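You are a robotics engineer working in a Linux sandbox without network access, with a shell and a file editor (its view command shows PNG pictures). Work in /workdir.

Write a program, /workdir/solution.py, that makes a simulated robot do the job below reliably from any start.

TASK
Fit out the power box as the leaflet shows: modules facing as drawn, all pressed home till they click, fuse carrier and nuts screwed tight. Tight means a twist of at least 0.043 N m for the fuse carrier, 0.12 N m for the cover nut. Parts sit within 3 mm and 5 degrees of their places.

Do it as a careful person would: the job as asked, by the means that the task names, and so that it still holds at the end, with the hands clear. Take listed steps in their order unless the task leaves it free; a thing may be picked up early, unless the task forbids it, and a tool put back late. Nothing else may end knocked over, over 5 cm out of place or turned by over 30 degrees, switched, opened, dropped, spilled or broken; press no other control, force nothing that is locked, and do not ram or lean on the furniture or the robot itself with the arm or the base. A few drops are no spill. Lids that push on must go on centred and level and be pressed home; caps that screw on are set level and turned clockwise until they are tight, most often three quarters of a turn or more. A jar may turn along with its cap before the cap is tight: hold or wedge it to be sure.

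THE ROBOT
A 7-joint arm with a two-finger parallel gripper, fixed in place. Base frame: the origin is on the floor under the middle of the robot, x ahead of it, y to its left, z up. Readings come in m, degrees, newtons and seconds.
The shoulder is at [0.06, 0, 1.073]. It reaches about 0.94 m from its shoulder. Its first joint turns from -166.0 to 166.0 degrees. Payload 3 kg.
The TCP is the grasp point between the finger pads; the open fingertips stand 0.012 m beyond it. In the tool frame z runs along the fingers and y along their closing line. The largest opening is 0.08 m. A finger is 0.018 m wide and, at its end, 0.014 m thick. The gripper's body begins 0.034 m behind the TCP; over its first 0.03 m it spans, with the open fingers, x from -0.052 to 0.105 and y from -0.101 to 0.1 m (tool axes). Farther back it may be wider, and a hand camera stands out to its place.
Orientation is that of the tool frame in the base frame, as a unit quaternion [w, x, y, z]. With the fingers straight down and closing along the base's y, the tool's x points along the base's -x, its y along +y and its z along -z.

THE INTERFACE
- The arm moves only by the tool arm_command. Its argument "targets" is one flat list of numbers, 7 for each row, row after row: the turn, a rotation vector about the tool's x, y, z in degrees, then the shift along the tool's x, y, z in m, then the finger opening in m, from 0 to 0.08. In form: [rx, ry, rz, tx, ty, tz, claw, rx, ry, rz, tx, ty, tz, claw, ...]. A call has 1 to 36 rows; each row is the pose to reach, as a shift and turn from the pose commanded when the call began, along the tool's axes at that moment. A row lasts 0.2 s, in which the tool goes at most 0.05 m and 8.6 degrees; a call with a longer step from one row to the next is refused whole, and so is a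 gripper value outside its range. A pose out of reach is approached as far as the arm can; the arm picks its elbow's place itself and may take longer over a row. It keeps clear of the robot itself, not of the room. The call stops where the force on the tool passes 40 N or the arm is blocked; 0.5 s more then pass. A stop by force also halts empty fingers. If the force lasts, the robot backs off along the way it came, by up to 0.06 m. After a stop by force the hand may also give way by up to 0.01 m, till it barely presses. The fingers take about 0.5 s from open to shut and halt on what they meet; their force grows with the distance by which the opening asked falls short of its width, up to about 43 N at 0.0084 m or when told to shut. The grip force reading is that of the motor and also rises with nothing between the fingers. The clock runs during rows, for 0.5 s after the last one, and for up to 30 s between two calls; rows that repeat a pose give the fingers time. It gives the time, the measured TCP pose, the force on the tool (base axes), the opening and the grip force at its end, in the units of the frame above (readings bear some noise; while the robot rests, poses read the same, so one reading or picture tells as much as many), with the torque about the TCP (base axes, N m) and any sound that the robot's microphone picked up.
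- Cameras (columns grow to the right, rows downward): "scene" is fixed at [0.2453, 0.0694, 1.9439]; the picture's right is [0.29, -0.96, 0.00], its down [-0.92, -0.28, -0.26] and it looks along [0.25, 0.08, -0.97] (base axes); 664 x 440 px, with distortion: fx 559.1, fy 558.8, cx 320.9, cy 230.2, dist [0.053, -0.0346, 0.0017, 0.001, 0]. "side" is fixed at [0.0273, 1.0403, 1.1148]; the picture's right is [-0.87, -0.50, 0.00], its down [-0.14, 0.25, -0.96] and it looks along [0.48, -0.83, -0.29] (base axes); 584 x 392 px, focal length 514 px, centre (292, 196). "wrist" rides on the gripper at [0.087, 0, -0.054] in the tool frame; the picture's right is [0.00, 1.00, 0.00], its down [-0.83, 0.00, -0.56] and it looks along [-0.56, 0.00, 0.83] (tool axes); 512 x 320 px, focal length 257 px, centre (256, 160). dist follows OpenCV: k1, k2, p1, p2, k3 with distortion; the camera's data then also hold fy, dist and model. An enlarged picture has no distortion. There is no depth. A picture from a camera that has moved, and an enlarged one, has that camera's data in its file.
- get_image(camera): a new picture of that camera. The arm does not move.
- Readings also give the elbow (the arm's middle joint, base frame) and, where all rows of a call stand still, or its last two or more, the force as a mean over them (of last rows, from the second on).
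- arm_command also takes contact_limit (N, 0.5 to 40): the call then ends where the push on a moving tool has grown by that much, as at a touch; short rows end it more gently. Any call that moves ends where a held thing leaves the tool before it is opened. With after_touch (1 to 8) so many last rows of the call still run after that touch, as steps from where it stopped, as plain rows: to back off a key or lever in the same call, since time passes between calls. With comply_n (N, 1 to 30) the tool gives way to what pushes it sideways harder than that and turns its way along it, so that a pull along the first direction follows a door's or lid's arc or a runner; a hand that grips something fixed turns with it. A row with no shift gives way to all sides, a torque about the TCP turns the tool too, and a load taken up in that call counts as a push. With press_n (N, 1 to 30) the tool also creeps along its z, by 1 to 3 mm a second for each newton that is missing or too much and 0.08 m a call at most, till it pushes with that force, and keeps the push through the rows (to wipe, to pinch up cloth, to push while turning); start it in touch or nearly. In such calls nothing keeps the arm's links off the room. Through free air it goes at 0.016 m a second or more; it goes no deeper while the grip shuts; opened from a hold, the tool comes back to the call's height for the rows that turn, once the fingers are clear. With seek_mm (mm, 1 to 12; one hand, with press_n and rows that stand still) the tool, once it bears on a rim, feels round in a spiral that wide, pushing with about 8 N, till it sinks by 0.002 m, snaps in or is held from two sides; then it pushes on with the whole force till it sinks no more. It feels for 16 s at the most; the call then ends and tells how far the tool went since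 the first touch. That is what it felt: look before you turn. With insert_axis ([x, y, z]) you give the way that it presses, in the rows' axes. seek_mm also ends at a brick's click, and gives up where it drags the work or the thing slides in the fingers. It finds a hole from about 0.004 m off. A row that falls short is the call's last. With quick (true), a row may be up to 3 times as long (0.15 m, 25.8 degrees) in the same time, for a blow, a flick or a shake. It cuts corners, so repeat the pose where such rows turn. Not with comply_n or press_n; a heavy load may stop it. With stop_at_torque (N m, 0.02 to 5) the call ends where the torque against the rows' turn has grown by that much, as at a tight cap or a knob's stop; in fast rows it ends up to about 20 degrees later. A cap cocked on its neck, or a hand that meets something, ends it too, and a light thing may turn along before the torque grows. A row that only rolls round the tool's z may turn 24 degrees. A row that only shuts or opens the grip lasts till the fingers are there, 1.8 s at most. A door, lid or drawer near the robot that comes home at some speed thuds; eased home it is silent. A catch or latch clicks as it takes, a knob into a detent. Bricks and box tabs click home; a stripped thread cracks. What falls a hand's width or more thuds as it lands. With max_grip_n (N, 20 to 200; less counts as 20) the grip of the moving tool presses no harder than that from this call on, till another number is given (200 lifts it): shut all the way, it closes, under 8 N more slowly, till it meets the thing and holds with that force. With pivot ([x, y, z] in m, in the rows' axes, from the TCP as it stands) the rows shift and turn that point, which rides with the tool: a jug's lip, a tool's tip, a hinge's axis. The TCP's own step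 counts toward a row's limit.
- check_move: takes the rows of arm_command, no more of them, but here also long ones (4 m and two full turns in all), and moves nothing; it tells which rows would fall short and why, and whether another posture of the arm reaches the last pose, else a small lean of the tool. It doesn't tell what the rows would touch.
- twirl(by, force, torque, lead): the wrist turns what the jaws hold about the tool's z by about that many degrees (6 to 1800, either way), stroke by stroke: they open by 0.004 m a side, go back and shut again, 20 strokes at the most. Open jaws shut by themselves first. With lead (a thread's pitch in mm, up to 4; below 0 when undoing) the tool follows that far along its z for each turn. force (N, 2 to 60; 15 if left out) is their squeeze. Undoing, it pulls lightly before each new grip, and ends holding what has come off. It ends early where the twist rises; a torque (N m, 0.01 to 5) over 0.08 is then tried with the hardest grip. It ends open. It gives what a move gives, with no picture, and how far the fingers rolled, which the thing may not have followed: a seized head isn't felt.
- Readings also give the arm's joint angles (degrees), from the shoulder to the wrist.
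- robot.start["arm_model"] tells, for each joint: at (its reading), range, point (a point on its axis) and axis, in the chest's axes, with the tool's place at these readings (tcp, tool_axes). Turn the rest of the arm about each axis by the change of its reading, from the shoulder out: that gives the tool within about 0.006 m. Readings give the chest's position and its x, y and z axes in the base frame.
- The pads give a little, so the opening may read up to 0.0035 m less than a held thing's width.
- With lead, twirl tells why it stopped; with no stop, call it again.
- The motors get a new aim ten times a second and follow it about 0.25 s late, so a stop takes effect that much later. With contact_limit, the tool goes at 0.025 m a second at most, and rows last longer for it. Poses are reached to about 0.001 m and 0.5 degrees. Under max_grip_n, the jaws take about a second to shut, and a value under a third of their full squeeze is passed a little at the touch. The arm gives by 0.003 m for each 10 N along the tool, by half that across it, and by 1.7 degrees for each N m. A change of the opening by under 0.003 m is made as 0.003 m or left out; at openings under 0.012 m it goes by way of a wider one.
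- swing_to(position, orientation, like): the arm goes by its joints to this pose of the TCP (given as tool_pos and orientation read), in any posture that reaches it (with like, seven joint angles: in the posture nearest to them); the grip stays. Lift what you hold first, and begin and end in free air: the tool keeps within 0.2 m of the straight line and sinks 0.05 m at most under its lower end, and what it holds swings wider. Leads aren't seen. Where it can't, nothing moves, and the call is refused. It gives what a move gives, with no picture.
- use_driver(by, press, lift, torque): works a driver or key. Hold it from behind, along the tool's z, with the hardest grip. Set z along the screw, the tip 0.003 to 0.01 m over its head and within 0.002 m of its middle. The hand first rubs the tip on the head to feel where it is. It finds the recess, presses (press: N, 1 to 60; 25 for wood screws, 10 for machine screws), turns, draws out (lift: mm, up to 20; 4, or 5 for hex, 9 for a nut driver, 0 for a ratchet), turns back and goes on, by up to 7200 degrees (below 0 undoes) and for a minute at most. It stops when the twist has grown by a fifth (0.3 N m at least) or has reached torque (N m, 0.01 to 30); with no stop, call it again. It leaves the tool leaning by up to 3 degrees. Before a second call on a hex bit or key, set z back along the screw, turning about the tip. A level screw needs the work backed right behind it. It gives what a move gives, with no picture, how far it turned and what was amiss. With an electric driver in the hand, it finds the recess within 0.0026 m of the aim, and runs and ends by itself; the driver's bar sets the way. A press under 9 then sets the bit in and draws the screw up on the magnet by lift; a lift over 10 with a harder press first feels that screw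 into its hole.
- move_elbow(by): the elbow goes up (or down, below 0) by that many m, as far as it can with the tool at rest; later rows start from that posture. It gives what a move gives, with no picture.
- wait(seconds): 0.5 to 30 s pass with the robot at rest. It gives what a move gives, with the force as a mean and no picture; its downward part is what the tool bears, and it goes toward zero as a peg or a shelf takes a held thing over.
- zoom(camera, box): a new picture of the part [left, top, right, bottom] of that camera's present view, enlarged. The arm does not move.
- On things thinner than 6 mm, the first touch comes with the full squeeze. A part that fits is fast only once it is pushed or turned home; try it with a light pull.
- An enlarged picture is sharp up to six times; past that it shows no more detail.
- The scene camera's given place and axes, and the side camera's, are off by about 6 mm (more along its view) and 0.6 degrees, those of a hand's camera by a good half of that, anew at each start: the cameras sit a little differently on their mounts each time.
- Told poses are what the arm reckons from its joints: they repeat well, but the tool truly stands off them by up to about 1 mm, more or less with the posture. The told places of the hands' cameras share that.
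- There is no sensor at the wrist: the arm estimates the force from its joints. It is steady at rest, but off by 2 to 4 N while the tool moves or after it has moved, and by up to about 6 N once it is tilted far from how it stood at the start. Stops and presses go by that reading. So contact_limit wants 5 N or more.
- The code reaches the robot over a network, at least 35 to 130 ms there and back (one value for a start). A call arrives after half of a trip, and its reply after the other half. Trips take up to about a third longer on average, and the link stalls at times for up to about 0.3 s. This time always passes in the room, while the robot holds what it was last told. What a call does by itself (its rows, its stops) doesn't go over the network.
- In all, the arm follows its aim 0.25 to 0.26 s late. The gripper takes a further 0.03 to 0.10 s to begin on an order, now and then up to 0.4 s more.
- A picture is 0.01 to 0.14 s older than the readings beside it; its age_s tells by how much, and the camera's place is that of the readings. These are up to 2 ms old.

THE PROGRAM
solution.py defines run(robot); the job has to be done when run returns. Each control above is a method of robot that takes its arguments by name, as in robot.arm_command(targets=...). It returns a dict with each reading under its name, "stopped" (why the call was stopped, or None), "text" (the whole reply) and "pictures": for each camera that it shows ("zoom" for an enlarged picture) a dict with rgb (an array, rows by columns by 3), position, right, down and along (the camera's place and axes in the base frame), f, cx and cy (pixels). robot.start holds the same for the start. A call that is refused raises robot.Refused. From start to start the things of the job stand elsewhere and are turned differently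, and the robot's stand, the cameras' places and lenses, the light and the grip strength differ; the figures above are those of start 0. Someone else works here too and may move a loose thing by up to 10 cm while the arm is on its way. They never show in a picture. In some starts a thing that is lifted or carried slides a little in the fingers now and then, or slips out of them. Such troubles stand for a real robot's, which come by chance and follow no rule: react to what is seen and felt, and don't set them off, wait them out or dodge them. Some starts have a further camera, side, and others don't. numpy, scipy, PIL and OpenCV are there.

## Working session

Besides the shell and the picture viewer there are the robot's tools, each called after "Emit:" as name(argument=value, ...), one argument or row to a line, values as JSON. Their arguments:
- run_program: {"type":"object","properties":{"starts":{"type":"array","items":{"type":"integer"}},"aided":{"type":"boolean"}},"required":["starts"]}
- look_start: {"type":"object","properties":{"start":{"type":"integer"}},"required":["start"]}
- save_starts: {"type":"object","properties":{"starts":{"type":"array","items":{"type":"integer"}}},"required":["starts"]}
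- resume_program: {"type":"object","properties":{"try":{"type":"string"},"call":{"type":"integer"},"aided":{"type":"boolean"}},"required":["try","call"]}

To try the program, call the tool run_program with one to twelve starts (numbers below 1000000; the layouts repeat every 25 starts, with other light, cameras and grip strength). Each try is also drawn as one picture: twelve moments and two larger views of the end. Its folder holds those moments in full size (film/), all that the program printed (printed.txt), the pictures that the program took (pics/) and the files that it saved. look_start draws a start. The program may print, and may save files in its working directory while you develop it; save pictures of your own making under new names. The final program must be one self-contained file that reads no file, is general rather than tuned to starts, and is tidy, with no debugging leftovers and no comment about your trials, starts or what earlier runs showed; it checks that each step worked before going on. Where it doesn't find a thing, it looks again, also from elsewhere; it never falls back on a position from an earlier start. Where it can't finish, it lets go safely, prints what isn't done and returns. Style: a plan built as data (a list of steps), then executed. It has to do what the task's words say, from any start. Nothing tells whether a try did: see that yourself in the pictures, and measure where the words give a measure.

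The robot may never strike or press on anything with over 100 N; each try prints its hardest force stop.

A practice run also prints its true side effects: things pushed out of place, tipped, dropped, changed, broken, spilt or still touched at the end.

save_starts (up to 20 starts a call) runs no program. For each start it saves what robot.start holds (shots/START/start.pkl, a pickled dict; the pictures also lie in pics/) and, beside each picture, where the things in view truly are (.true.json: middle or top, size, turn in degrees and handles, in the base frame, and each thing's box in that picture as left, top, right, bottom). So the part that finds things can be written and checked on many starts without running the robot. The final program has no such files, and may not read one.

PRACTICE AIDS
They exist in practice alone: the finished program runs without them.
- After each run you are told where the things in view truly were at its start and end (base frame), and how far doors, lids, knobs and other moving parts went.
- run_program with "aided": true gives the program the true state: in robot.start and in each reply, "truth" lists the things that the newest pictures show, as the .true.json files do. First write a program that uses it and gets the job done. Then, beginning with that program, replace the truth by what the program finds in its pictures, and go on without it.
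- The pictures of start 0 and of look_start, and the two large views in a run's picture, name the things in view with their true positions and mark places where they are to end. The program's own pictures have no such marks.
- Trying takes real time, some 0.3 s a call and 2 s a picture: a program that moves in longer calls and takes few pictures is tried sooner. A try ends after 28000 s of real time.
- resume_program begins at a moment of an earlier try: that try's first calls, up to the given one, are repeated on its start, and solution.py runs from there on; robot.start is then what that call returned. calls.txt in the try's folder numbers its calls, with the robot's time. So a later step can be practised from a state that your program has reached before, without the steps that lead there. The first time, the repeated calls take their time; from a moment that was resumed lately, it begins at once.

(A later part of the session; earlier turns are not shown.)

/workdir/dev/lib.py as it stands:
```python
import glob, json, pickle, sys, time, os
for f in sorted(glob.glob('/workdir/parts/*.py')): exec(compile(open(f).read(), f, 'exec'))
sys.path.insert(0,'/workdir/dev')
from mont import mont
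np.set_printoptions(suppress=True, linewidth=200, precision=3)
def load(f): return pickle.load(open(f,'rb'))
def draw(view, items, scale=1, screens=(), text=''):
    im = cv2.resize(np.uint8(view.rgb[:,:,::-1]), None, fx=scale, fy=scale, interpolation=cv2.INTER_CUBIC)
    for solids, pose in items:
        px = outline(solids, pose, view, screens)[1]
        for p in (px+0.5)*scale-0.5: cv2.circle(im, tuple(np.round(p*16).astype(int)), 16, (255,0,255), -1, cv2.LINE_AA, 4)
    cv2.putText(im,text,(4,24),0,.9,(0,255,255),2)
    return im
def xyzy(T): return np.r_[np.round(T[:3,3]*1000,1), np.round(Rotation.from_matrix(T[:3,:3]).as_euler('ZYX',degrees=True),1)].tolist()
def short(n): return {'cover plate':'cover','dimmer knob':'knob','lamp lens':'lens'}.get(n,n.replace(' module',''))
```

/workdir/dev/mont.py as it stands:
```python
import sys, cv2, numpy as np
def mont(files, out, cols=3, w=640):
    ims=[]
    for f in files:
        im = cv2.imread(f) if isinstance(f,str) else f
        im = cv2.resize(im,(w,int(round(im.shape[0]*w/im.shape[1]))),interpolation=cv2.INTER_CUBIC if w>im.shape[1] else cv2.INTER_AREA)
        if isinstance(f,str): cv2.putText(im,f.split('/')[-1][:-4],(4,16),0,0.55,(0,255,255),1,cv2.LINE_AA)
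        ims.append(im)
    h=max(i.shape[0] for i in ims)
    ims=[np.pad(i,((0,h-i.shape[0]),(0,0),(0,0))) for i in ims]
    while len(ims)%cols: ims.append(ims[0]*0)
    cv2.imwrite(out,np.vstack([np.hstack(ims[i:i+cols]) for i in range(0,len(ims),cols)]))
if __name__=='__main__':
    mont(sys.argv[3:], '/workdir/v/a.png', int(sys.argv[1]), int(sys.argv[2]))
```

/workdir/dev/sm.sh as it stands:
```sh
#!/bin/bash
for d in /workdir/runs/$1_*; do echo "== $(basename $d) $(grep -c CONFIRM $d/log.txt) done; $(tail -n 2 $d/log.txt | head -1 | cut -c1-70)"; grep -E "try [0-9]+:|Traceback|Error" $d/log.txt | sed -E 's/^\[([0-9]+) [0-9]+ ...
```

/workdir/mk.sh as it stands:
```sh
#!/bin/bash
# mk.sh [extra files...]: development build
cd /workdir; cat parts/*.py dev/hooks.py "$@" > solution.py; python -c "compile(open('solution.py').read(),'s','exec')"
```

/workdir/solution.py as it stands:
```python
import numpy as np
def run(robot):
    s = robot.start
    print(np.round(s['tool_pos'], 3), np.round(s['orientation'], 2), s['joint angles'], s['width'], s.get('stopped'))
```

```bash
cd /workdir && ./mk.sh && df -h . | tail -1 && du -sh runs
```

```text
/dev/vda        252G   22G   60G  27% /
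21G	runs
```

Emit:
run_program(
  starts=[116,117,118,119,120,121,122,123,124,125,126,127],
)

```text
start 116: the program ran to its end; ended at 3706 s after 1839 calls; force stops 0; side effects: none; picture: runs/048_start116/film.png
truly, at the start (base frame, m): cover plate middle [0.589, -0.289, 0.753], turned 74.0 degrees; socket module middle [0.69, 0.468, 0.756], turned -172.0 degrees; switch module middle [0.464, 0.048, 0.75], turned 179.0 degrees; socket module middle [0.557, 0.458, 0.756], turned 105.0 degrees; switch module middle [0.483, 0.441, 0.75], turned 128.0 degrees; dimmer module middle [0.534, 0.292, 0.76], turned 73.0 degrees; fuse module middle [0.546, 0.634, 0.751], turned 62.0 degrees; blank module middle [0.455, 0.298, 0.75], turned 31.0 degrees; main switch module middle [0.383, 0.274, 0.75], turned 8.0 degrees; lamp module middle [0.612, 0.258, 0.751], turned 54.0 degrees; charger module middle [0.859, 0.383, 0.75], turned 163.0 degrees; charger module middle [0.389, 0.406, 0.75], turned 116.0 degrees; data module middle [0.439, 0.522, 0.75], turned 47.0 degrees; data module middle [0.664, 0.357, 0.75], turned 55.0 degrees; dimmer knob middle [0.4, -0.141, 0.776], turned -170.0 degrees; lamp lens middle [0.408, -0.185, 0.774], turned -170.0 degrees
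truly, at the end (base frame, m): cover plate middle [0.589, -0.289, 0.753], turned 74.0 degrees; socket module middle [0.632, 0.1, 0.781], turned -90.0 degrees; switch module middle [0.633, 0.134, 0.783], turned -90.0 degrees; socket module middle [0.632, 0.169, 0.781], turned -90.0 degrees; switch module middle [0.633, 0.065, 0.783], turned -90.0 degrees; dimmer module middle [0.556, 0.158, 0.807], turned 79.0 degrees; fuse module middle [0.546, 0.634, 0.751], turned 62.0 degrees; blank module middle [0.455, 0.298, 0.75], turned 31.0 degrees; main switch module middle [0.383, 0.274, 0.75], turned 8.0 degrees; lamp module middle [0.612, 0.258, 0.751], turned 54.0 degrees; charger module middle [0.859, 0.383, 0.75], turned 163.0 degrees; charger module middle [0.389, 0.406, 0.75], turned 116.0 degrees; data module middle [0.439, 0.522, 0.75], turned 47.0 degrees; data module middle [0.664, 0.357, 0.75], turned 55.0 degrees; dimmer knob middle [0.4, -0.141, 0.776], turned -170.0 degrees; lamp lens middle [0.408, -0.185, 0.774], turned -170.0 degrees

start 117: the program ran to its end; ended at 1810 s after 936 calls; force stops 1, the hardest at 40 N; side effects: none; picture: runs/048_start117/film.png
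truly, at the start (base frame, m): cover plate middle [0.796, 0.079, 0.753], turned 137.0 degrees; socket module middle [0.364, 0.455, 0.756], turned 75.0 degrees; switch module middle [0.384, 0.57, 0.75], turned -145.0 degrees; socket module middle [0.247, 0.679, 0.756], turned 82.0 degrees; switch module middle [0.211, 0.462, 0.75], turned -86.0 degrees; dimmer module middle [0.15, 0.529, 0.76], turned 14.0 degrees; fuse module middle [0.288, 0.505, 0.751], turned 135.0 degrees; blank module middle [0.255, 0.405, 0.75], turned 170.0 degrees; main switch module middle [0.255, 0.806, 0.75], turned -130.0 degrees; lamp module middle [0.366, 0.803, 0.751], turned 119.0 degrees; charger module middle [0.371, 0.684, 0.75], turned 64.0 degrees; charger module middle [0.319, 0.357, 0.75], turned -23.0 degrees; data module middle [0.489, 0.587, 0.75], turned 135.0 degrees; data module middle [0.397, 0.29, 0.75], turned -142.0 degrees; dimmer knob middle [0.549, 0.132, 0.776], turned -146.0 degrees; lamp lens middle [0.574, 0.095, 0.774], turned -146.0 degrees
truly, at the end (base frame, m): cover plate middle [0.525, 0.384, 0.798], turned 135.0 degrees; socket module middle [0.504, 0.46, 0.781], turned -45.0 degrees; switch module middle [0.577, 0.388, 0.783], turned -45.0 degrees; socket module middle [0.553, 0.412, 0.781], turned -45.0 degrees; switch module middle [0.529, 0.437, 0.783], turned -45.0 degrees; dimmer module middle [0.602, 0.363, 0.786], turned -45.0 degrees; fuse module middle [0.441, 0.413, 0.781], turned 135.0 degrees; blank module middle [0.457, 0.398, 0.781], turned -45.0 degrees; main switch module middle [0.474, 0.381, 0.783], turned -45.0 degrees; lamp module middle [0.49, 0.365, 0.784], turned -45.0 degrees; charger module middle [0.523, 0.332, 0.781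], turned 135.0 degrees; charger module middle [0.506, 0.349, 0.781], turned -45.0 degrees; data module middle [0.555, 0.3, 0.781], turned -45.0 degrees; data module middle [0.539, 0.316, 0.781], turned -45.0 degrees; dimmer knob middle [0.602, 0.363, 0.805], turned -156.0 degrees; lamp lens middle [0.49, 0.365, 0.804], turned -71.0 degrees

start 118: the program ran to its end; ended at 1647 s after 786 calls; force stops 0; side effects: none; picture: runs/048_start118/film.png
truly, at the start (base frame, m): cover plate middle [0.735, 0.249, 0.753], turned -131.0 degrees; socket module middle [0.387, 0.68, 0.756], turned 111.0 degrees; switch module middle [0.116, 0.533, 0.75], turned 135.0 degrees; socket module middle [0.431, 0.259, 0.756], turned -34.0 degrees; switch module middle [0.343, 0.391, 0.75], turned 23.0 degrees; dimmer module middle [0.197, 0.546, 0.76], turned 155.0 degrees; fuse module middle [0.409, 0.491, 0.752], turned 110.0 degrees; blank module middle [0.149, 0.688, 0.75], turned 105.0 degrees; main switch module middle [0.229, 0.71, 0.75], turned -114.0 degrees; lamp module middle [0.185, 0.794, 0.751], turned 94.0 degrees; charger module middle [0.091, 0.614, 0.75], turned -101.0 degrees; charger module middle [0.515, 0.582, 0.75], turned -17.0 degrees; data module middle [0.348, 0.607, 0.75], turned 85.0 degrees; data module middle [0.316, 0.783, 0.75], turned -87.0 degrees; dimmer knob middle [0.502, 0.153, 0.776], turned -124.0 degrees; lamp lens middle [0.539, 0.127, 0.774], turned -124.0 degrees
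truly, at the end (base frame, m): cover plate middle [0.525, 0.385, 0.798], turned -45.0 degrees; socket module middle [0.553, 0.412, 0.781], turned -45.0 degrees; switch module middle [0.578, 0.388, 0.783], turned -45.0 degrees; socket module middle [0.504, 0.46, 0.781], turned -45.0 degrees; switch module middle [0.529, 0.436, 0.783], turned -45.0 degrees; dimmer module middle [0.602, 0.363, 0.786], turned -45.0 degrees; fuse module middle [0.441, 0.413, 0.781], turned -45.0 degrees; blank module middle [0.457, 0.398, 0.781], turned 135.0 degrees; main switch module middle [0.474, 0.381, 0.783], turned -45.0 degrees; lamp module middle [0.49, 0.365, 0.784], turned 135.0 degrees; charger module middle [0.506, 0.349, 0.781], turned -45.0 degrees; charger module middle [0.523, 0.332, 0.781], turned -45.0 degrees; data module middle [0.539, 0.316, 0.781], turned -46.0 degrees; data module middle [0.555, 0.3, 0.781], turned -45.0 degrees; dimmer knob middle [0.602, 0.363, 0.805], turned -95.0 degrees; lamp lens middle [0.49, 0.365, 0.804], turned 11.0 degrees

start 119: the program ran to its end; ended at 1507 s after 673 calls; force stops 1, the hardest at 40 N; side effects: none; picture: runs/048_start119/film.png
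truly, at the start (base frame, m): cover plate middle [0.62, -0.306, 0.753], turned 179.0 degrees; socket module middle [0.597, 0.46, 0.756], turned 101.0 degrees; switch module middle [0.486, 0.375, 0.75], turned 83.0 degrees; socket module middle [0.354, 0.322, 0.756], turned -48.0 degrees; switch module middle [0.534, 0.16, 0.75], turned 33.0 degrees; dimmer module middle [0.458, 0.216, 0.76], turned -66.0 degrees; fuse module middle [0.689, 0.346, 0.751], turned 9.0 degrees; blank module middle [0.373, -0.092, 0.75], turned -80.0 degrees; main switch module middle [0.414, 0.48, 0.75], turned -177.0 degrees; lamp module middle [0.348, 0.112, 0.751], turned 22.0 degrees; charger module middle [0.345, 0.468, 0.75], turned -136.0 degrees; charger module middle [0.342, -0.029, 0.75], turned -118.0 degrees; data module middle [0.587, 0.258, 0.75], turned -37.0 degrees; data module middle [0.605, 0.108, 0.75], turned -173.0 degrees; dimmer knob middle [0.367, -0.169, 0.776], turned 174.0 degrees; lamp lens middle [0.362, -0.213, 0.774], turned 174.0 degrees
truly, at the end (base frame, m): cover plate middle [0.494, -0.001, 0.798], turned -90.0 degrees; socket module middle [0.532, 0.0, 0.781], turned -90.0 degrees; switch module middle [0.533, -0.035, 0.783], turned -90.0 degrees; socket module middle [0.532, 0.069, 0.781], turned -90.0 degrees; switch module middle [0.533, 0.034, 0.783], turned -90.0 degrees; dimmer module middle [0.532, -0.069, 0.786], turned -90.0 degrees; fuse module middle [0.454, 0.08, 0.781], turned 90.0 degrees; blank module middle [0.455, 0.057, 0.781], turned 90.0 degrees; main switch module middle [0.455, 0.034, 0.783], turned -90.0 degrees; lamp module middle [0.454, 0.011, 0.784], turned -90.0 degrees; charger module middle [0.455, -0.035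, 0.781], turned -90.0 degrees; charger module middle [0.455, -0.012, 0.781], turned -90.0 degrees; data module middle [0.455, -0.081, 0.781], turned -90.0 degrees; data module middle [0.455, -0.058, 0.781], turned -90.0 degrees; dimmer knob middle [0.532, -0.069, 0.805], turned -157.0 degrees; lamp lens middle [0.454, 0.011, 0.804], turned -66.0 degrees

start 120: the program ran to its end; ended at 1427 s after 678 calls; force stops 0; side effects: none; picture: runs/048_start120/film.png
truly, at the start (base frame, m): cover plate middle [0.737, 0.252, 0.753], turned -76.0 degrees; socket module middle [0.375, 0.601, 0.756], turned -108.0 degrees; switch module middle [0.253, 0.834, 0.75], turned 134.0 degrees; socket module middle [0.109, 0.76, 0.756], turned 131.0 degrees; switch module middle [0.18, 0.631, 0.75], turned 0.0 degrees; dimmer module middle [-0.021, 0.771, 0.76], turned -150.0 degrees; fuse module middle [-0.064, 0.707, 0.751], turned 143.0 degrees; blank module middle [0.033, 0.44, 0.75], turned 135.0 degrees; main switch module middle [0.227, 0.304, 0.75], turned -112.0 degrees; lamp module middle [0.249, 0.586, 0.751], turned -20.0 degrees; charger module middle [0.136, 0.567, 0.75], turned -30.0 degrees; charger module middle [0.219, 0.717, 0.75], turned 50.0 degrees; data module middle [0.173, 0.493, 0.75], turned -61.0 degrees; data module middle [0.024, 0.588, 0.75], turned -2.0 degrees; dimmer knob middle [0.4, 0.166, 0.776], turned -135.0 degrees; lamp lens middle [0.432, 0.134, 0.774], turned -135.0 degrees
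truly, at the end (base frame, m): cover plate middle [0.348, 0.42, 0.798], turned -45.0 degrees; socket module middle [0.327, 0.496, 0.781], turned -45.0 degrees; switch module middle [0.401, 0.423, 0.783], turned -45.0 degrees; socket module middle [0.376, 0.447, 0.781], turned -45.0 degrees; switch module middle [0.352, 0.472, 0.783], turned -45.0 degrees; dimmer module middle [0.425, 0.398, 0.786], turned -45.0 degrees; fuse module middle [0.264, 0.449, 0.781], turned 135.0 degrees; blank module middle [0.281, 0.433, 0.782], turned 135.0 degrees; main switch module middle [0.297, 0.417, 0.783], turned -45.0 degrees; lamp module middle [0.313, 0.4, 0.784], turned 136.0 degrees; charger module middle [0.33, 0.384, 0.781], turned -45.0 degrees; charger module middle [0.346, 0.368, 0.781], turned 135.0 degrees; data module middle [0.362, 0.351, 0.781], turned -45.0 degrees; data module middle [0.378, 0.335, 0.781], turned -45.0 degrees; dimmer knob middle [0.425, 0.398, 0.805], turned -119.0 degrees; lamp lens middle [0.313, 0.4, 0.804], turned -120.0 degrees

start 121: the program ran to its end; ended at 1553 s after 743 calls; force stops 0; side effects: none; picture: runs/048_start121/film.png
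truly, at the start (base frame, m): cover plate middle [0.761, 0.273, 0.753], turned 17.0 degrees; socket module middle [0.241, 0.699, 0.756], turned -55.0 degrees; switch module middle [0.239, 0.816, 0.75], turned -177.0 degrees; socket module middle [0.108, 0.83, 0.756], turned -105.0 degrees; switch module middle [0.323, 0.245, 0.75], turned -159.0 degrees; dimmer module middle [0.062, 0.648, 0.76], turned 46.0 degrees; fuse module middle [0.142, 0.561, 0.751], turned 154.0 degrees; blank module middle [0.04, 0.744, 0.75], turned 31.0 degrees; main switch module middle [0.338, 0.775, 0.75], turned 102.0 degrees; lamp module middle [0.154, 0.436, 0.751], turned 100.0 degrees; charger module middle [0.02, 0.583, 0.75], turned 49.0 degrees; charger module middle [0.38, 0.635, 0.75], turned -133.0 degrees; data module middle [0.216, 0.354, 0.75], turned 150.0 degrees; data module middle [0.116, 0.689, 0.75], turned 73.0 degrees; dimmer knob middle [0.442, 0.214, 0.776], turned -140.0 degrees; lamp lens middle [0.47, 0.18, 0.774], turned -140.0 degrees
truly, at the end (base frame, m): cover plate middle [0.384, 0.455, 0.798], turned -45.0 degrees; socket module middle [0.363, 0.531, 0.781], turned -45.0 degrees; switch module middle [0.436, 0.458, 0.783], turned -45.0 degrees; socket module middle [0.411, 0.482, 0.781], turned -45.0 degrees; switch module middle [0.387, 0.507, 0.783], turned -45.0 degrees; dimmer module middle [0.46, 0.434, 0.786], turned -45.0 degrees; fuse module middle [0.299, 0.484, 0.781], turned 135.0 degrees; blank module middle [0.316, 0.468, 0.781], turned 135.0 degrees; main switch module middle [0.332, 0.452, 0.783], turned -45.0 degrees; lamp module middle [0.349, 0.436, 0.784], turned 135.0 degrees; charger module middle [0.365, 0.419, 0.781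], turned 135.0 degrees; charger module middle [0.381, 0.403, 0.781], turned -45.0 degrees; data module middle [0.397, 0.387, 0.781], turned -45.0 degrees; data module middle [0.414, 0.371, 0.781], turned -45.0 degrees; dimmer knob middle [0.46, 0.434, 0.805], turned -124.0 degrees; lamp lens middle [0.348, 0.436, 0.804], turned -80.0 degrees

start 122: the program ran to its end; ended at 1557 s after 785 calls; force stops 0; side effects: none; picture: runs/048_start122/film.png
truly, at the start (base frame, m): cover plate middle [0.09, -0.69, 0.753], turned 64.0 degrees; socket module middle [0.599, -0.085, 0.756], turned -60.0 degrees; switch module middle [0.659, -0.023, 0.75], turned -173.0 degrees; socket module middle [0.471, -0.259, 0.756], turned -175.0 degrees; switch module middle [0.389, -0.073, 0.75], turned 4.0 degrees; dimmer module middle [0.668, -0.213, 0.76], turned -91.0 degrees; fuse module middle [0.368, -0.196, 0.751], turned -52.0 degrees; blank module middle [0.157, -0.291, 0.75], turned -179.0 degrees; main switch module middle [0.614, 0.025, 0.75], turned -63.0 degrees; lamp module middle [0.2, -0.178, 0.751], turned -151.0 degrees; charger module middle [0.511, -0.011, 0.75], turned -27.0 degrees; charger module middle [0.445, 0.03, 0.75], turned 74.0 degrees; data module middle [0.546, -0.204, 0.75], turned 14.0 degrees; data module middle [0.526, -0.317, 0.75], turned 179.0 degrees; dimmer knob middle [0.017, -0.438, 0.776], turned 125.0 degrees; lamp lens middle [-0.02, -0.464, 0.774], turned 125.0 degrees
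truly, at the end (base frame, m): cover plate middle [0.313, -0.385, 0.798], turned -135.0 degrees; socket module middle [0.341, -0.412, 0.781], turned -135.0 degrees; switch module middle [0.317, -0.436, 0.783], turned -135.0 degrees; socket module middle [0.39, -0.363, 0.781], turned -135.0 degrees; switch module middle [0.366, -0.388, 0.783], turned -135.0 degrees; dimmer module middle [0.292, -0.46, 0.786], turned -135.0 degrees; fuse module middle [0.343, -0.299, 0.781], turned 45.0 degrees; blank module middle [0.327, -0.316, 0.781], turned -135.0 degrees; main switch module middle [0.31, -0.332, 0.783], turned -135.0 degrees; lamp module middle [0.294, -0.349, 0.784], turned 45.0 degrees; charger module middle [0.262, -0.381, 0.781], turned 45.0 degrees; charger module middle [0.278, -0.365, 0.781], turned 45.0 degrees; data module middle [0.245, -0.397, 0.781], turned -135.0 degrees; data module middle [0.229, -0.414, 0.781], turned -135.0 degrees; dimmer knob middle [0.292, -0.46, 0.805], turned 124.0 degrees; lamp lens middle [0.294, -0.349, 0.804], turned -39.0 degrees

start 123: the program ran to its end; ended at 1579 s after 748 calls; force stops 0; side effects: none; picture: runs/048_start123/film.png
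truly, at the start (base frame, m): cover plate middle [0.66, -0.173, 0.753], turned -83.0 degrees; socket module middle [0.482, 0.109, 0.756], turned 143.0 degrees; switch module middle [0.681, 0.356, 0.75], turned -53.0 degrees; socket module middle [0.605, 0.37, 0.756], turned 85.0 degrees; switch module middle [0.465, 0.21, 0.75], turned 141.0 degrees; dimmer module middle [0.76, 0.548, 0.76], turned -169.0 degrees; fuse module middle [0.537, 0.486, 0.751], turned 173.0 degrees; blank module middle [0.674, 0.446, 0.75], turned 20.0 degrees; main switch module middle [0.766, 0.373, 0.75], turned 124.0 degrees; lamp module middle [0.745, 0.181, 0.751], turned -176.0 degrees; charger module middle [0.673, 0.561, 0.75], turned 26.0 degrees; charger module middle [0.47, 0.31, 0.75], turned -120.0 degrees; data module middle [0.565, 0.605, 0.75], turned 109.0 degrees; data module middle [0.462, 0.395, 0.75], turned -154.0 degrees; dimmer knob middle [0.52, 0.019, 0.776], turned -179.0 degrees; lamp lens middle [0.52, -0.026, 0.774], turned -179.0 degrees
truly, at the end (base frame, m): cover plate middle [0.644, 0.15, 0.798], turned -90.0 degrees; socket module middle [0.682, 0.219, 0.781], turned -90.0 degrees; switch module middle [0.683, 0.115, 0.783], turned -90.0 degrees; socket module middle [0.682, 0.15, 0.781], turned -90.0 degrees; switch module middle [0.683, 0.184, 0.783], turned -90.0 degrees; dimmer module middle [0.682, 0.081, 0.786], turned -90.0 degrees; fuse module middle [0.604, 0.23, 0.781], turned -90.0 degrees; blank module middle [0.605, 0.207, 0.781], turned 90.0 degrees; main switch module middle [0.605, 0.184, 0.783], turned -90.0 degrees; lamp module middle [0.605, 0.161, 0.784], turned 90.0 degrees; charger module middle [0.605, 0.115, 0.781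], turned 90.0 degrees; charger module middle [0.605, 0.138, 0.782], turned -90.0 degrees; data module middle [0.605, 0.069, 0.781], turned -90.0 degrees; data module middle [0.605, 0.092, 0.781], turned -90.0 degrees; dimmer knob middle [0.682, 0.081, 0.805], turned -159.0 degrees; lamp lens middle [0.605, 0.161, 0.804], turned -149.0 degrees

start 124: the program ran to its end; ended at 1731 s after 827 calls; force stops 1, the hardest at 41 N; side effects: none; picture: runs/048_start124/film.png
truly, at the start (base frame, m): cover plate middle [0.623, -0.205, 0.753], turned -86.0 degrees; socket module middle [0.557, 0.355, 0.756], turned -171.0 degrees; switch module middle [0.562, 0.643, 0.75], turned 39.0 degrees; socket module middle [0.503, 0.469, 0.756], turned 135.0 degrees; switch module middle [0.462, 0.037, 0.75], turned 147.0 degrees; dimmer module middle [0.717, 0.571, 0.76], turned -48.0 degrees; fuse module middle [0.511, 0.284, 0.751], turned -91.0 degrees; blank module middle [0.801, 0.31, 0.75], turned -161.0 degrees; main switch module middle [0.776, 0.479, 0.75], turned -151.0 degrees; lamp module middle [0.699, 0.246, 0.751], turned -140.0 degrees; charger module middle [0.423, 0.372, 0.75], turned 125.0 degrees; charger module middle [0.625, 0.327, 0.75], turned 125.0 degrees; data module middle [0.413, 0.272, 0.75], turned 145.0 degrees; data module middle [0.658, 0.414, 0.75], turned -109.0 degrees; dimmer knob middle [0.393, -0.048, 0.776], turned -153.0 degrees; lamp lens middle [0.413, -0.088, 0.774], turned -153.0 degrees
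truly, at the end (base frame, m): cover plate middle [0.593, 0.1, 0.798], turned -90.0 degrees; socket module middle [0.632, 0.169, 0.781], turned -90.0 degrees; switch module middle [0.633, 0.065, 0.783], turned -90.0 degrees; socket module middle [0.632, 0.1, 0.781], turned -90.0 degrees; switch module middle [0.633, 0.134, 0.783], turned -90.0 degrees; dimmer module middle [0.632, 0.031, 0.786], turned -90.0 degrees; fuse module middle [0.554, 0.18, 0.781], turned -90.0 degrees; blank module middle [0.555, 0.157, 0.781], turned 90.0 degrees; main switch module middle [0.555, 0.134, 0.783], turned -90.0 degrees; lamp module middle [0.555, 0.111, 0.784], turned -90.0 degrees; charger module middle [0.555, 0.088, 0.781], turned 90.0 degrees; charger module middle [0.555, 0.065, 0.781], turned 90.0 degrees; data module middle [0.555, 0.042, 0.781], turned -90.0 degrees; data module middle [0.555, 0.019, 0.781], turned -90.0 degrees; dimmer knob middle [0.632, 0.031, 0.805], turned -160.0 degrees; lamp lens middle [0.554, 0.111, 0.804], turned -123.0 degrees

start 125: the program ran to its end; ended at 1470 s after 708 calls; force stops 0; side effects: none; picture: runs/048_start125/film.png
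truly, at the start (base frame, m): cover plate middle [0.726, -0.257, 0.753], turned -70.0 degrees; socket module middle [0.352, 0.405, 0.756], turned 13.0 degrees; switch module middle [0.624, 0.351, 0.75], turned 65.0 degrees; socket module middle [0.396, 0.306, 0.756], turned 17.0 degrees; switch module middle [0.664, 0.512, 0.75], turned 39.0 degrees; dimmer module middle [0.498, 0.424, 0.76], turned -27.0 degrees; fuse module middle [0.631, 0.26, 0.751], turned 90.0 degrees; blank module middle [0.401, 0.034, 0.75], turned -12.0 degrees; main switch module middle [0.333, 0.564, 0.75], turned 72.0 degrees; lamp module middle [0.411, 0.612, 0.751], turned 23.0 degrees; charger module middle [0.609, 0.433, 0.75], turned -114.0 degrees; charger module middle [0.814, 0.406, 0.75], turned 42.0 degrees; data module middle [0.426, 0.528, 0.75], turned -60.0 degrees; data module middle [0.349, 0.494, 0.75], turned -104.0 degrees; dimmer knob middle [0.441, -0.129, 0.776], turned 157.0 degrees; lamp lens middle [0.423, -0.17, 0.774], turned 157.0 degrees
truly, at the end (base frame, m): cover plate middle [0.543, 0.101, 0.798], turned -90.0 degrees; socket module middle [0.582, 0.1, 0.781], turned -90.0 degrees; switch module middle [0.583, 0.134, 0.783], turned -90.0 degrees; socket module middle [0.582, 0.169, 0.781], turned -90.0 degrees; switch module middle [0.583, 0.065, 0.783], turned -90.0 degrees; dimmer module middle [0.582, 0.031, 0.786], turned -90.0 degrees; fuse module middle [0.504, 0.18, 0.781], turned 90.0 degrees; blank module middle [0.505, 0.157, 0.781], turned 90.0 degrees; main switch module middle [0.505, 0.135, 0.783], turned -90.0 degrees; lamp module middle [0.505, 0.111, 0.784], turned 90.0 degrees; charger module middle [0.505, 0.088, 0.781], turned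 90.0 degrees; charger module middle [0.505, 0.065, 0.781], turned 90.0 degrees; data module middle [0.505, 0.019, 0.781], turned -90.0 degrees; data module middle [0.505, 0.043, 0.781], turned -90.0 degrees; dimmer knob middle [0.582, 0.031, 0.805], turned 172.0 degrees; lamp lens middle [0.505, 0.111, 0.804], turned -173.0 degrees

start 126: the program ran to its end; ended at 1776 s after 857 calls; force stops 0; side effects: none; picture: runs/048_start126/film.png
truly, at the start (base frame, m): cover plate middle [0.13, -0.588, 0.753], turned -137.0 degrees; socket module middle [0.273, -0.208, 0.756], turned 96.0 degrees; switch module middle [0.478, -0.262, 0.75], turned -127.0 degrees; socket module middle [0.639, -0.176, 0.756], turned -61.0 degrees; switch module middle [0.415, -0.054, 0.75], turned -171.0 degrees; dimmer module middle [0.783, -0.262, 0.76], turned 115.0 degrees; fuse module middle [0.313, -0.128, 0.751], turned -160.0 degrees; blank module middle [0.587, -0.244, 0.75], turned 40.0 degrees; main switch module middle [0.588, -0.354, 0.75], turned -166.0 degrees; lamp module middle [0.517, -0.026, 0.751], turned -147.0 degrees; charger module middle [0.446, 0.027, 0.75], turned -152.0 degrees; charger module middle [0.701, -0.101, 0.75], turned -63.0 degrees; data module middle [0.722, 0.013, 0.75], turned 162.0 degrees; data module middle [0.554, -0.171, 0.75], turned -38.0 degrees; dimmer knob middle [0.042, -0.364, 0.776], turned 151.0 degrees; lamp lens middle [0.02, -0.404, 0.774], turned 151.0 degrees
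truly, at the end (base frame, m): cover plate middle [0.349, -0.349, 0.798], turned -135.0 degrees; socket module middle [0.425, -0.327, 0.781], turned -135.0 degrees; switch module middle [0.352, -0.401, 0.783], turned -135.0 degrees; socket module middle [0.376, -0.376, 0.781], turned -135.0 degrees; switch module middle [0.401, -0.352, 0.783], turned -135.0 degrees; dimmer module middle [0.327, -0.425, 0.786], turned -135.0 degrees; fuse module middle [0.378, -0.264, 0.781], turned 45.0 degrees; blank module middle [0.362, -0.281, 0.781], turned 45.0 degrees; main switch module middle [0.346, -0.297, 0.783], turned -135.0 degrees; lamp module middle [0.33, -0.313, 0.784], turned 45.0 degrees; charger module middle [0.313, -0.33, 0.781], turned -135.0 degrees; charger module middle [0.297, -0.346, 0.781], turned 45.0 degrees; data module middle [0.265, -0.378, 0.781], turned -135.0 degrees; data module middle [0.281, -0.362, 0.781], turned -135.0 degrees; dimmer knob middle [0.327, -0.425, 0.805], turned 154.0 degrees; lamp lens middle [0.33, -0.313, 0.804], turned -104.0 degrees

start 127: the program ran to its end; ended at 1457 s after 719 calls; force stops 0; side effects: none; picture: runs/048_start127/film.png
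truly, at the start (base frame, m): cover plate middle [0.728, -0.416, 0.753], turned 0.0 degrees; socket module middle [0.656, 0.145, 0.756], turned -167.0 degrees; switch module middle [0.487, 0.403, 0.75], turned 93.0 degrees; socket module middle [0.434, 0.184, 0.756], turned -116.0 degrees; switch module middle [0.491, -0.159, 0.75], turned 32.0 degrees; dimmer module middle [0.72, 0.428, 0.76], turned 5.0 degrees; fuse module middle [0.583, 0.156, 0.751], turned 119.0 degrees; blank module middle [0.752, 0.15, 0.75], turned -42.0 degrees; main switch module middle [0.629, 0.49, 0.75], turned -123.0 degrees; lamp module middle [0.707, 0.28, 0.751], turned 147.0 degrees; charger module middle [0.556, 0.38, 0.75], turned -110.0 degrees; charger module middle [0.784, 0.27, 0.75], turned -55.0 degrees; data module middle [0.741, 0.356, 0.75], turned 89.0 degrees; data module middle [0.442, 0.046, 0.75], turned 9.0 degrees; dimmer knob middle [0.504, -0.277, 0.776], turned -167.0 degrees; lamp lens middle [0.514, -0.321, 0.774], turned -167.0 degrees
truly, at the end (base frame, m): cover plate middle [0.643, -0.05, 0.798], turned 90.0 degrees; socket module middle [0.682, -0.05, 0.781], turned -90.0 degrees; switch module middle [0.683, -0.084, 0.783], turned -90.0 degrees; socket module middle [0.682, 0.019, 0.781], turned -90.0 degrees; switch module middle [0.683, -0.015, 0.783], turned -90.0 degrees; dimmer module middle [0.682, -0.119, 0.786], turned -90.0 degrees; fuse module middle [0.604, 0.031, 0.781], turned 90.0 degrees; blank module middle [0.605, 0.007, 0.781], turned -90.0 degrees; main switch module middle [0.605, -0.016, 0.783], turned -90.0 degrees; lamp module middle [0.604, -0.039, 0.784], turned 90.0 degrees; charger module middle [0.605, -0.062,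 0.781], turned -90.0 degrees; charger module middle [0.605, -0.085, 0.781], turned 90.0 degrees; data module middle [0.605, -0.131, 0.781], turned -90.0 degrees; data module middle [0.605, -0.107, 0.781], turned -90.0 degrees; dimmer knob middle [0.682, -0.119, 0.805], turned -165.0 degrees; lamp lens middle [0.604, -0.039, 0.804], turned -167.0 degrees
```

```bash
cd /workdir && dev/sm.sh 048; cat dev/sl.sh
```

```text
== 048_start116 4 done; [1839 3706s] Not done: dimmer, fuse, blank, main switch, lamp, charger
197 dimmer, the held thing left the tool; the commanded pose is now th; 349 dimmer, the hand met something on its way down to the dimmer; 532 dimmer, the dimmer is not to be found (x7 more)
== 048_start117 19 done; [936 1810s] The power box is fitted out.
202 dimmer, the held thing left the tool; the commanded pose is now th; 319 blank, the held thing left the tool; the commanded pose is now the (x2 more); 609 charger, the held thing left the tool; the commanded pose is now t
== 048_start118 19 done; [786 1646s] The power box is fitted out.
204 fuse, the held thing left the tool; the commanded pose is now the ; 269 blank, the held thing left the tool; the commanded pose is now the; 330 main switch, the held thing left the tool; the commanded pose is n; 713 nut, the held thing left the tool; the commanded pose is now the m
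== 048_start119 21 done; [671 1507s] The power box is fitted out.
598 knob, the knob doesn't sit in its place
== 048_start120 19 done; [678 1427s] The power box is fitted out.

== 048_start121 19 done; [743 1553s] The power box is fitted out.
494 data, the jaws missed the data
== 048_start122 19 done; [783 1556s] The power box is fitted out.
113 socket, the jaws missed the socket; 553 carrier, the hand met something on its way down to the carrier (x1 more); 678 cover, the cover can't reach its place as it is held
== 048_start123 19 done; [748 1579s] The power box is fitted out.
67 switch, the jaws missed the switch; 227 dimmer, the held thing left the tool; the commanded pose is now th
== 048_start124 19 done; [827 1731s] The power box is fitted out.
146 switch, the held thing left the tool; the commanded pose is now th (x1 more)
== 048_start125 19 done; [708 1470s] The power box is fitted out.

== 048_start126 19 done; [857 1776s] The power box is fitted out.
132 socket, the held thing left the tool; the commanded pose is now th (x1 more); 576 data, the held thing left the tool; the commanded pose is now the 
== 048_start127 19 done; [719 1457s] The power box is fitted out.
68 switch, the jaws missed the switch
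#!/bin/bash
# sl.sh RUN_startS A B
awk -v a=$2 -v b=$3 '{n=substr($1,2)+0} n>=a && n<=b' /workdir/runs/$1/log.txt | sed -E 's/^\[([0-9]+) [0-9]+s\] +/\1 /' | cut -c1-${4:-150}
```

```bash
cd /workdir && dev/sl.sh 048_start116 180 560 170 | grep -v "saw" | head -60; dev/sl.sh 048_start116 195 560 170 | grep -i "dimmer\|socket" | head -40; cat dev/ov.py
```

```text
180 press 15  [ 0.1 -0.2 -6.2] [-6.8  0.8 16. ]
181 > arm_command  | snap
181 press 22  [ 0.2 -0.2 -5.6] [-7.9  0.  19.2]
183 ease [-7.9  0.  19.2] [-3.3  0.3  8.5] -0.1
186 box seen [0.6, 0.9, 0.2, -0.0, 0.0, -0.0]
186 CONFIRM switch 1839 (np.True_, np.True_) [-0.4  1.3  1.9] [ 0.3 -0.2 -0.3]
186 STEP 4 dimmer real 535
193 touch short by -0.4 [0.6 0.4 0.5]
195 picked dimmer width 44.0 of 45.0 pitch -0 cost 1.3
197 SWING FAILED [ -20.5   25.3   44.3  126.7  -29.1   38.2 -169. ] [ -14.1   19.9   30.7  127.7  -17.3   36.1 -143.5] the hand was stopped: the held thing left the tool;
197 dimmer, try 1: the hand was stopped: the held thing left the tool; the commanded pose is now the measured one
197 WITHDRAW dimmer 0.0 [-61.1, -10.1, 91.3, 82.8, -0.2, -179.8]
238 SURVEY () missing ['dimmer']
238 STEP 4 dimmer real 702
282 SURVEY () missing ['fuse', 'dimmer']
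338 SURVEY () missing ['fuse']
349 touch short by 15.6 [ 2.9 -0.3  0.7]
349 dimmer, try 2: the hand met something on its way down to the dimmer
349 WITHDRAW None 0.061 [-46.9, -41.9, 46.5, 93.5, -0.0, -179.6]
389 SURVEY () missing ['dimmer']
389 STEP 4 dimmer real 1298
436 SURVEY () missing ['fuse', 'dimmer']
489 SURVEY () missing ['fuse', 'dimmer']
532 SURVEY () missing ['dimmer']
532 dimmer, try 3: the dimmer is not to be found
532 WITHDRAW None 0.0801 [385.0, -212.6, 215.6, -32.7, 5.3, 180.0]
195 picked dimmer width 44.0 of 45.0 pitch -0 cost 1.3
197 dimmer, try 1: the hand was stopped: the held thing left the tool; the commanded pose is now the measured one
197 WITHDRAW dimmer 0.0 [-61.1, -10.1, 91.3, 82.8, -0.2, -179.8]
230 saw dimmer 0 [61.5, -39.2, 30.2, -1.5, 81.2, -0.4] REJECTED
238 SURVEY () missing ['dimmer']
238 STEP 4 dimmer real 702
274 saw dimmer 0 [-65.8, -29.7, 9.5, -21.2, 0.0, -0.0] REJECTED
274 saw dimmer 0 [-61.5, -30.3, 8.1, -20.5, 0.0, 0.0] REJECTED
282 SURVEY () missing ['fuse', 'dimmer']
327 saw dimmer 876 [-61.8, -33.7, 1.3, -116.1, 80.9, 0.1] 
340 saw dimmer 935 [-73.2, -22.7, -4.7, -106.3, 81.0, -0.1] 
342 saw dimmer 1761 [-60.5, -33.2, -1.0, -38.7, 0.0, -0.0] 
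345 saw dimmer 1690 [-51.5, -39.8, 8.3, -79.5, 77.2, 4.8] 
347 saw dimmer 972 [-47.2, -41.5, 7.2, -78.1, 81.0, -0.3] 
349 dimmer, try 2: the hand met something on its way down to the dimmer
381 saw dimmer 623 [-61.7, -37.5, 8.8, -83.2, 81.0, -0.3] REJECTED
381 saw dimmer 628 [-58.9, -37.7, 22.3, 94.9, -81.0, 0.3] REJECTED
381 saw dimmer 111 [-44.3, -32.8, 9.1, 90.5, -1.8, -178.3] REJECTED
389 SURVEY () missing ['dimmer']
389 STEP 4 dimmer real 1298
436 SURVEY () missing ['fuse', 'dimmer']
455 saw dimmer 292 [229.3, 313.0, -22.7, 179.2, -88.3, 3.1] REJECTED
481 saw dimmer 0 [-65.0, -34.0, 9.5, -33.2, 0.0, -0.0] REJECTED
481 saw dimmer 40 [-60.4, -30.8, 8.1, 64.6, 0.1, -0.0] REJECTED
489 SURVEY () missing ['fuse', 'dimmer']
532 SURVEY () missing ['dimmer']
532 dimmer, try 3: the dimmer is not to be found
import sys,glob,cv2,numpy as np
# ov.py OUT RUN:call,call ... ; overlays side by side
ims=[]
for a in sys.argv[2:]:
    run,calls=a.split(':')
    for c in calls.split(','):
        for f in sorted(glob.glob('/workdir/runs/%s/o%04d_*.jpg'%(run,int(c))))[:1]:
            im=cv2.imread(f); ims.append(cv2.resize(im,(384,240),interpolation=cv2.INTER_AREA))
n=min(4,len(ims)); ims+=[0*ims[0]]*(-len(ims)%n)
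cv2.imwrite('/workdir/v/%s.png'%sys.argv[1],np.vstack([np.hstack(ims[i:i+n]) for i in range(0,len(ims),n)]))
```

View /workdir/runs/048_start116/film.png

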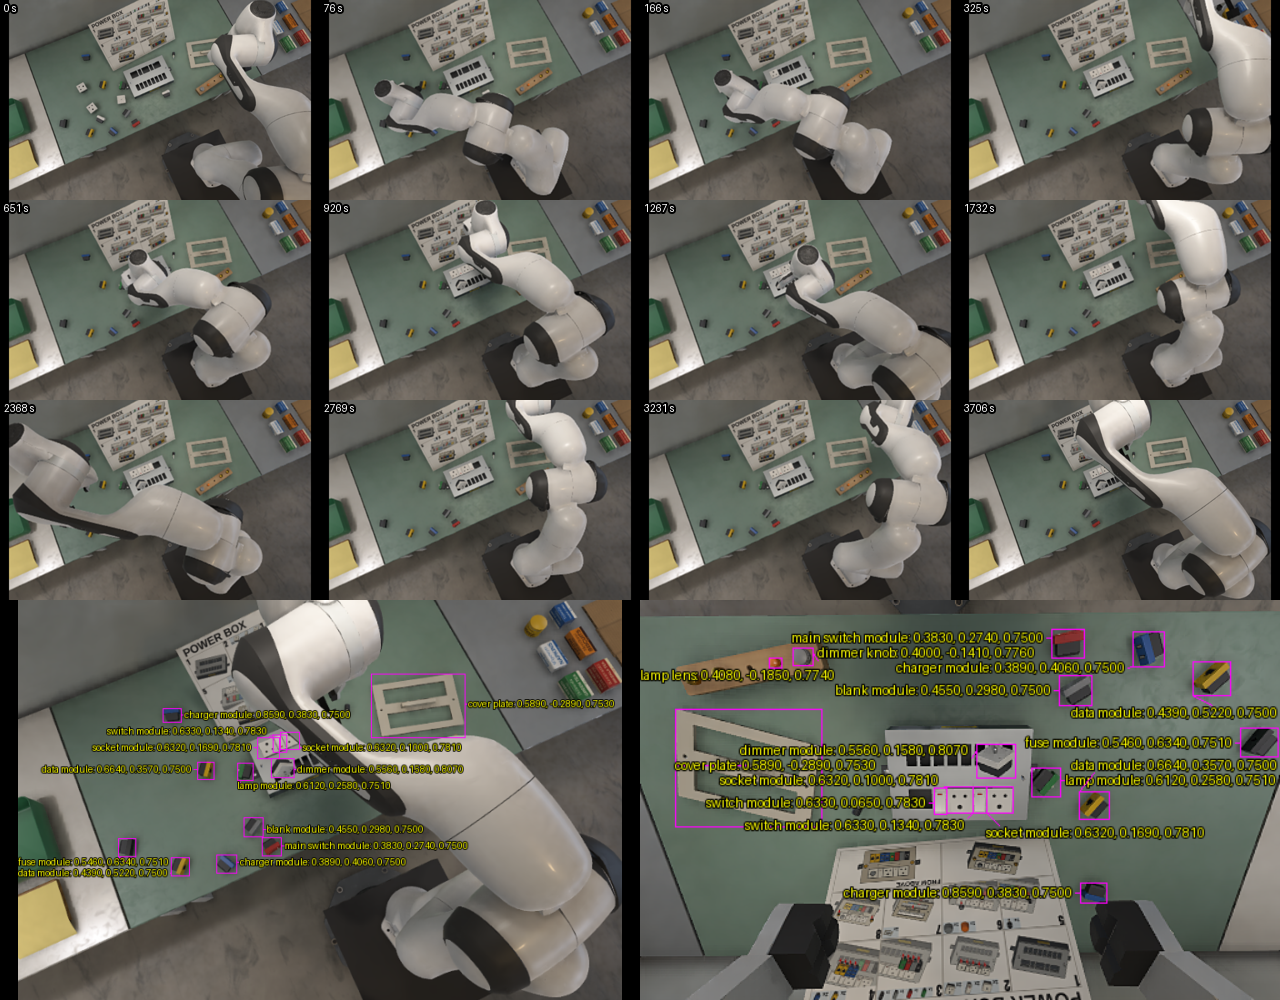

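```bash
cd /workdir && python dev/ov.py a 048_start116:230,274,327,340,342,345,347,381 && cat dev/t5.py dev/t15.py; ls runs/048_start116 | sed -n 1,5p; ls runs/048_start116/p02[23]*.pkl
```

```text
exec(open('/workdir/dev/lib.py').read())
class FakeArm:
    def __init__(s): s.pose=shift(.4,0,1)@DOWN; s.width=.08; s.joints=posture(s.pose)
def state(run,k):
    st,things,op,calls=load(f'/workdir/runs/{run}/state{k:02d}.pkl'); f=Fitter(FakeArm(),[]); f.__dict__.update(st); f.things=[Thing(**t) for t in things]; return f
def pitch(T): return round(np.degrees(np.arctan2(T[2,0],-T[2,2])))
if __name__=='__main__':
    f=state('017_start1',13); p=f.loose('carrier'); p.pose=shift(p.pose[:3,3])@Rz(heading(p.pose[:,2]))@Ry(p.tilt)
    t=time.time(); g,r=f.regrasp(p); print(g.width,g.opening,pitch(g.tool),g.cost,xyzy(inv(f.box)@r),time.time()-t)
    p.pose=r; t=time.time(); g=f.final_grasp(p,f.box@PLAN[13].place); print(g.width,pitch(g.tool),g.cost,time.time()-t)
exec(open('/workdir/dev/t5.py').read().split("if __name__")[0])
import re
def at(run,n):
    d=load(f'/workdir/runs/{run}/p{n:04d}.pkl'); f=Fitter(FakeArm(),[]); f.arm.pose=d['tool']; f.arm.width=d['width']; f.mount,f.tint,f.box=d['mount'],d['tint'],d['box']
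    f.things=[Thing(k,p,mounted=m) for k,p,m in d['things']]; f.held=d['held'] and Thing(*d['held']); return f,balance(View(d,f.mount),f.tint)
if __name__=='__main__':
  out={}
  for run in sys.argv[1:]:
    L=open(f'/workdir/runs/{run}/log.txt').read().split('\n'); first=False
    for l in L:
        m=re.match(r'\[(\d+) ',l)
        if not m: continue
        n=int(m.group(1))
        if 'picked' in l: first=True
        if 'in hand' in l and first:
            first=False; f,v=at(run,n); k=f.held.kind
            if k in ('socket','dimmer','switch','main switch','data'):
                f.look_in_hand(v); g=[Thing(k,f.arm.pose@f.held.pose@Rz(a)) for a in range(0,360,90 if k in SQUARE else 180)]
                likeliest(g,v,fingers(f.arm.pose,f.arm.width)); out.setdefault(('hand',k),[]).append(round(g[0].likelihood-max(t.likelihood for t in g[1:])))
        if ' CONFIRM' in l:
            f,v=at(run,n); p=f.things[-1]; k=p.kind
            if k in ('socket','dimmer','switch','main switch','data'):
                pose=f.sight_box(v)@inv(f.box)@p.pose; o=f.screens(p); pose=fit(p.solids[:2],pose,v,o,(.002,.002,.002,.03,.03,.03),(2,1.2,0))
                g=[Thing(k,pose@Rz(a)) for a in range(0,360,90 if k in SQUARE else 180)]
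                likeliest(g,v,o); out.setdefault(('done',k),[]).append(round(g[0].likelihood-max(t.likelihood for t in g[1:])))
  for k in sorted(out): print(k,sorted(out[k]))
calls.txt
film
film.png
log.txt
o0020_saw.jpg
runs/048_start116/p0220.pkl
runs/048_start116/p0221.pkl
runs/048_start116/p0222.pkl
runs/048_start116/p0223.pkl
runs/048_start116/p0225.pkl
runs/048_start116/p0226.pkl
runs/048_start116/p0228.pkl
runs/048_start116/p0230.pkl
runs/048_start116/p0232.pkl
runs/048_start116/p0234.pkl
runs/048_start116/p0236.pkl
runs/048_start116/p0238.pkl
```

View /workdir/v/a.png

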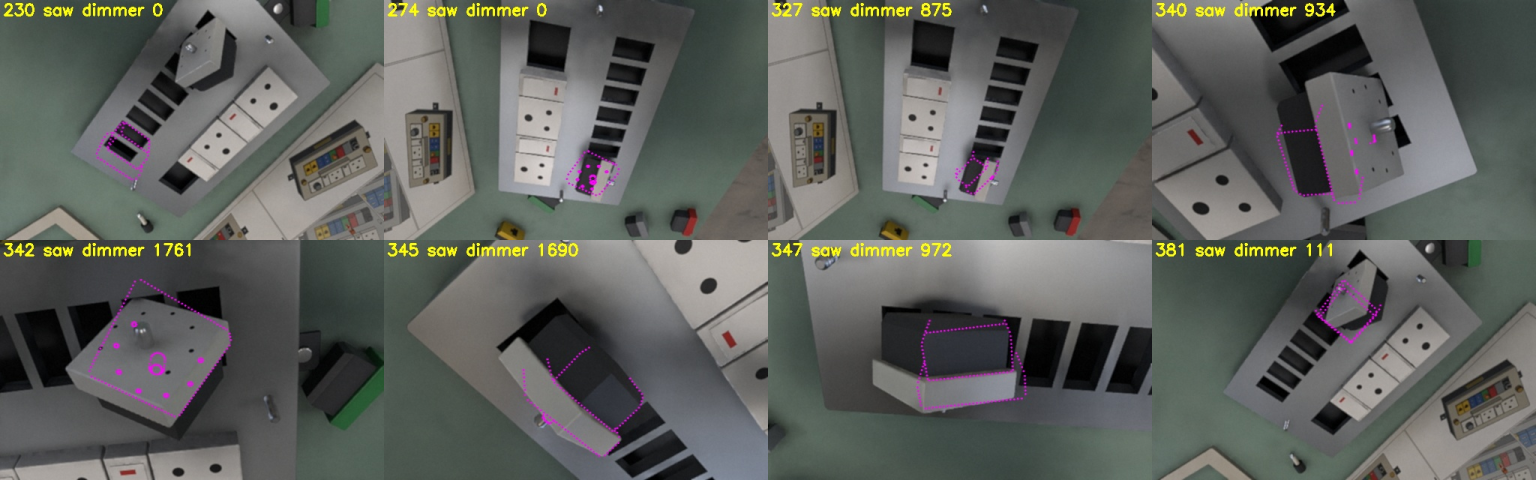

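```bash
cd /workdir && cat dev/lib.py dev/res.py dev/ed.py; sed -n 220,240p runs/048_start116/calls.txt | cut -c1-150; cp -r parts /tmp/parts_v2
```

```text
import glob, json, pickle, sys, time, os
for f in sorted(glob.glob('/workdir/parts/*.py')): exec(compile(open(f).read(), f, 'exec'))
sys.path.insert(0,'/workdir/dev')
from mont import mont
np.set_printoptions(suppress=True, linewidth=200, precision=3)
def load(f): return pickle.load(open(f,'rb'))
def draw(view, items, scale=1, screens=(), text=''):
    im = cv2.resize(np.uint8(view.rgb[:,:,::-1]), None, fx=scale, fy=scale, interpolation=cv2.INTER_CUBIC)
    for solids, pose in items:
        px = outline(solids, pose, view, screens)[1]
        for p in (px+0.5)*scale-0.5: cv2.circle(im, tuple(np.round(p*16).astype(int)), 16, (255,0,255), -1, cv2.LINE_AA, 4)
    cv2.putText(im,text,(4,24),0,.9,(0,255,255),2)
    return im
def xyzy(T): return np.r_[np.round(T[:3,3]*1000,1), np.round(Rotation.from_matrix(T[:3,:3]).as_euler('ZYX',degrees=True),1)].tolist()
def short(n): return {'cover plate':'cover','dimmer knob':'knob','lamp lens':'lens'}.get(n,n.replace(' module',''))
import sys, base64, pickle
run, k = sys.argv[1], int(sys.argv[2]); body = sys.argv[3] if len(sys.argv) > 3 else f'    print("UNDONE", [s.kind for s in carry_out(f, PLAN[{k}:])])'
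raw = open(f'/workdir/runs/{run}/state{k:02d}.pkl', 'rb').read()
open('/workdir/dev/_resume.py', 'w').write(f'def dev_run(robot):\n    f = restore(robot, {base64.b64encode(raw)!r})\n{body}\n')
print('call', pickle.loads(raw)[3])
def sub(f,*pairs):
    f='/workdir/'+(f if '/' in f else 'parts/'+[x for x in __import__('os').listdir('/workdir/parts') if x.startswith(f)][0])
    s=open(f).read()
    for a,b in zip(pairs[::2],pairs[1::2]):
        assert a in s,(f,a)
        s=s.replace(a,b)
    open(f,'w').write(s)
def between(f,a,b,new):
    f='/workdir/'+(f if '/' in f else 'parts/'+[x for x in __import__('os').listdir('/workdir/parts') if x.startswith(f)][0])
    s=open(f).read(); i=s.index(a); j=s.index(b,i+1) if b else len(s)
    open(f,'w').write(s[:i]+new+s[j:])
220 345.5 s zoom
221 347.4 s zoom
222 349.3 s zoom
223 351.1 s zoom
224 354.5 s swing_to
225 354.6 s get_image
226 354.8 s zoom
227 359.4 s swing_to
228 359.5 s zoom
229 362.8 s swing_to
230 362.9 s zoom
231 375.3 s swing_to
232 375.4 s zoom
233 378.7 s swing_to
234 378.8 s zoom
235 387.0 s swing_to
236 387.1 s zoom
237 389.6 s swing_to
238 389.7 s zoom
239 392.3 s arm_command
240 395.6 s swing_to
```

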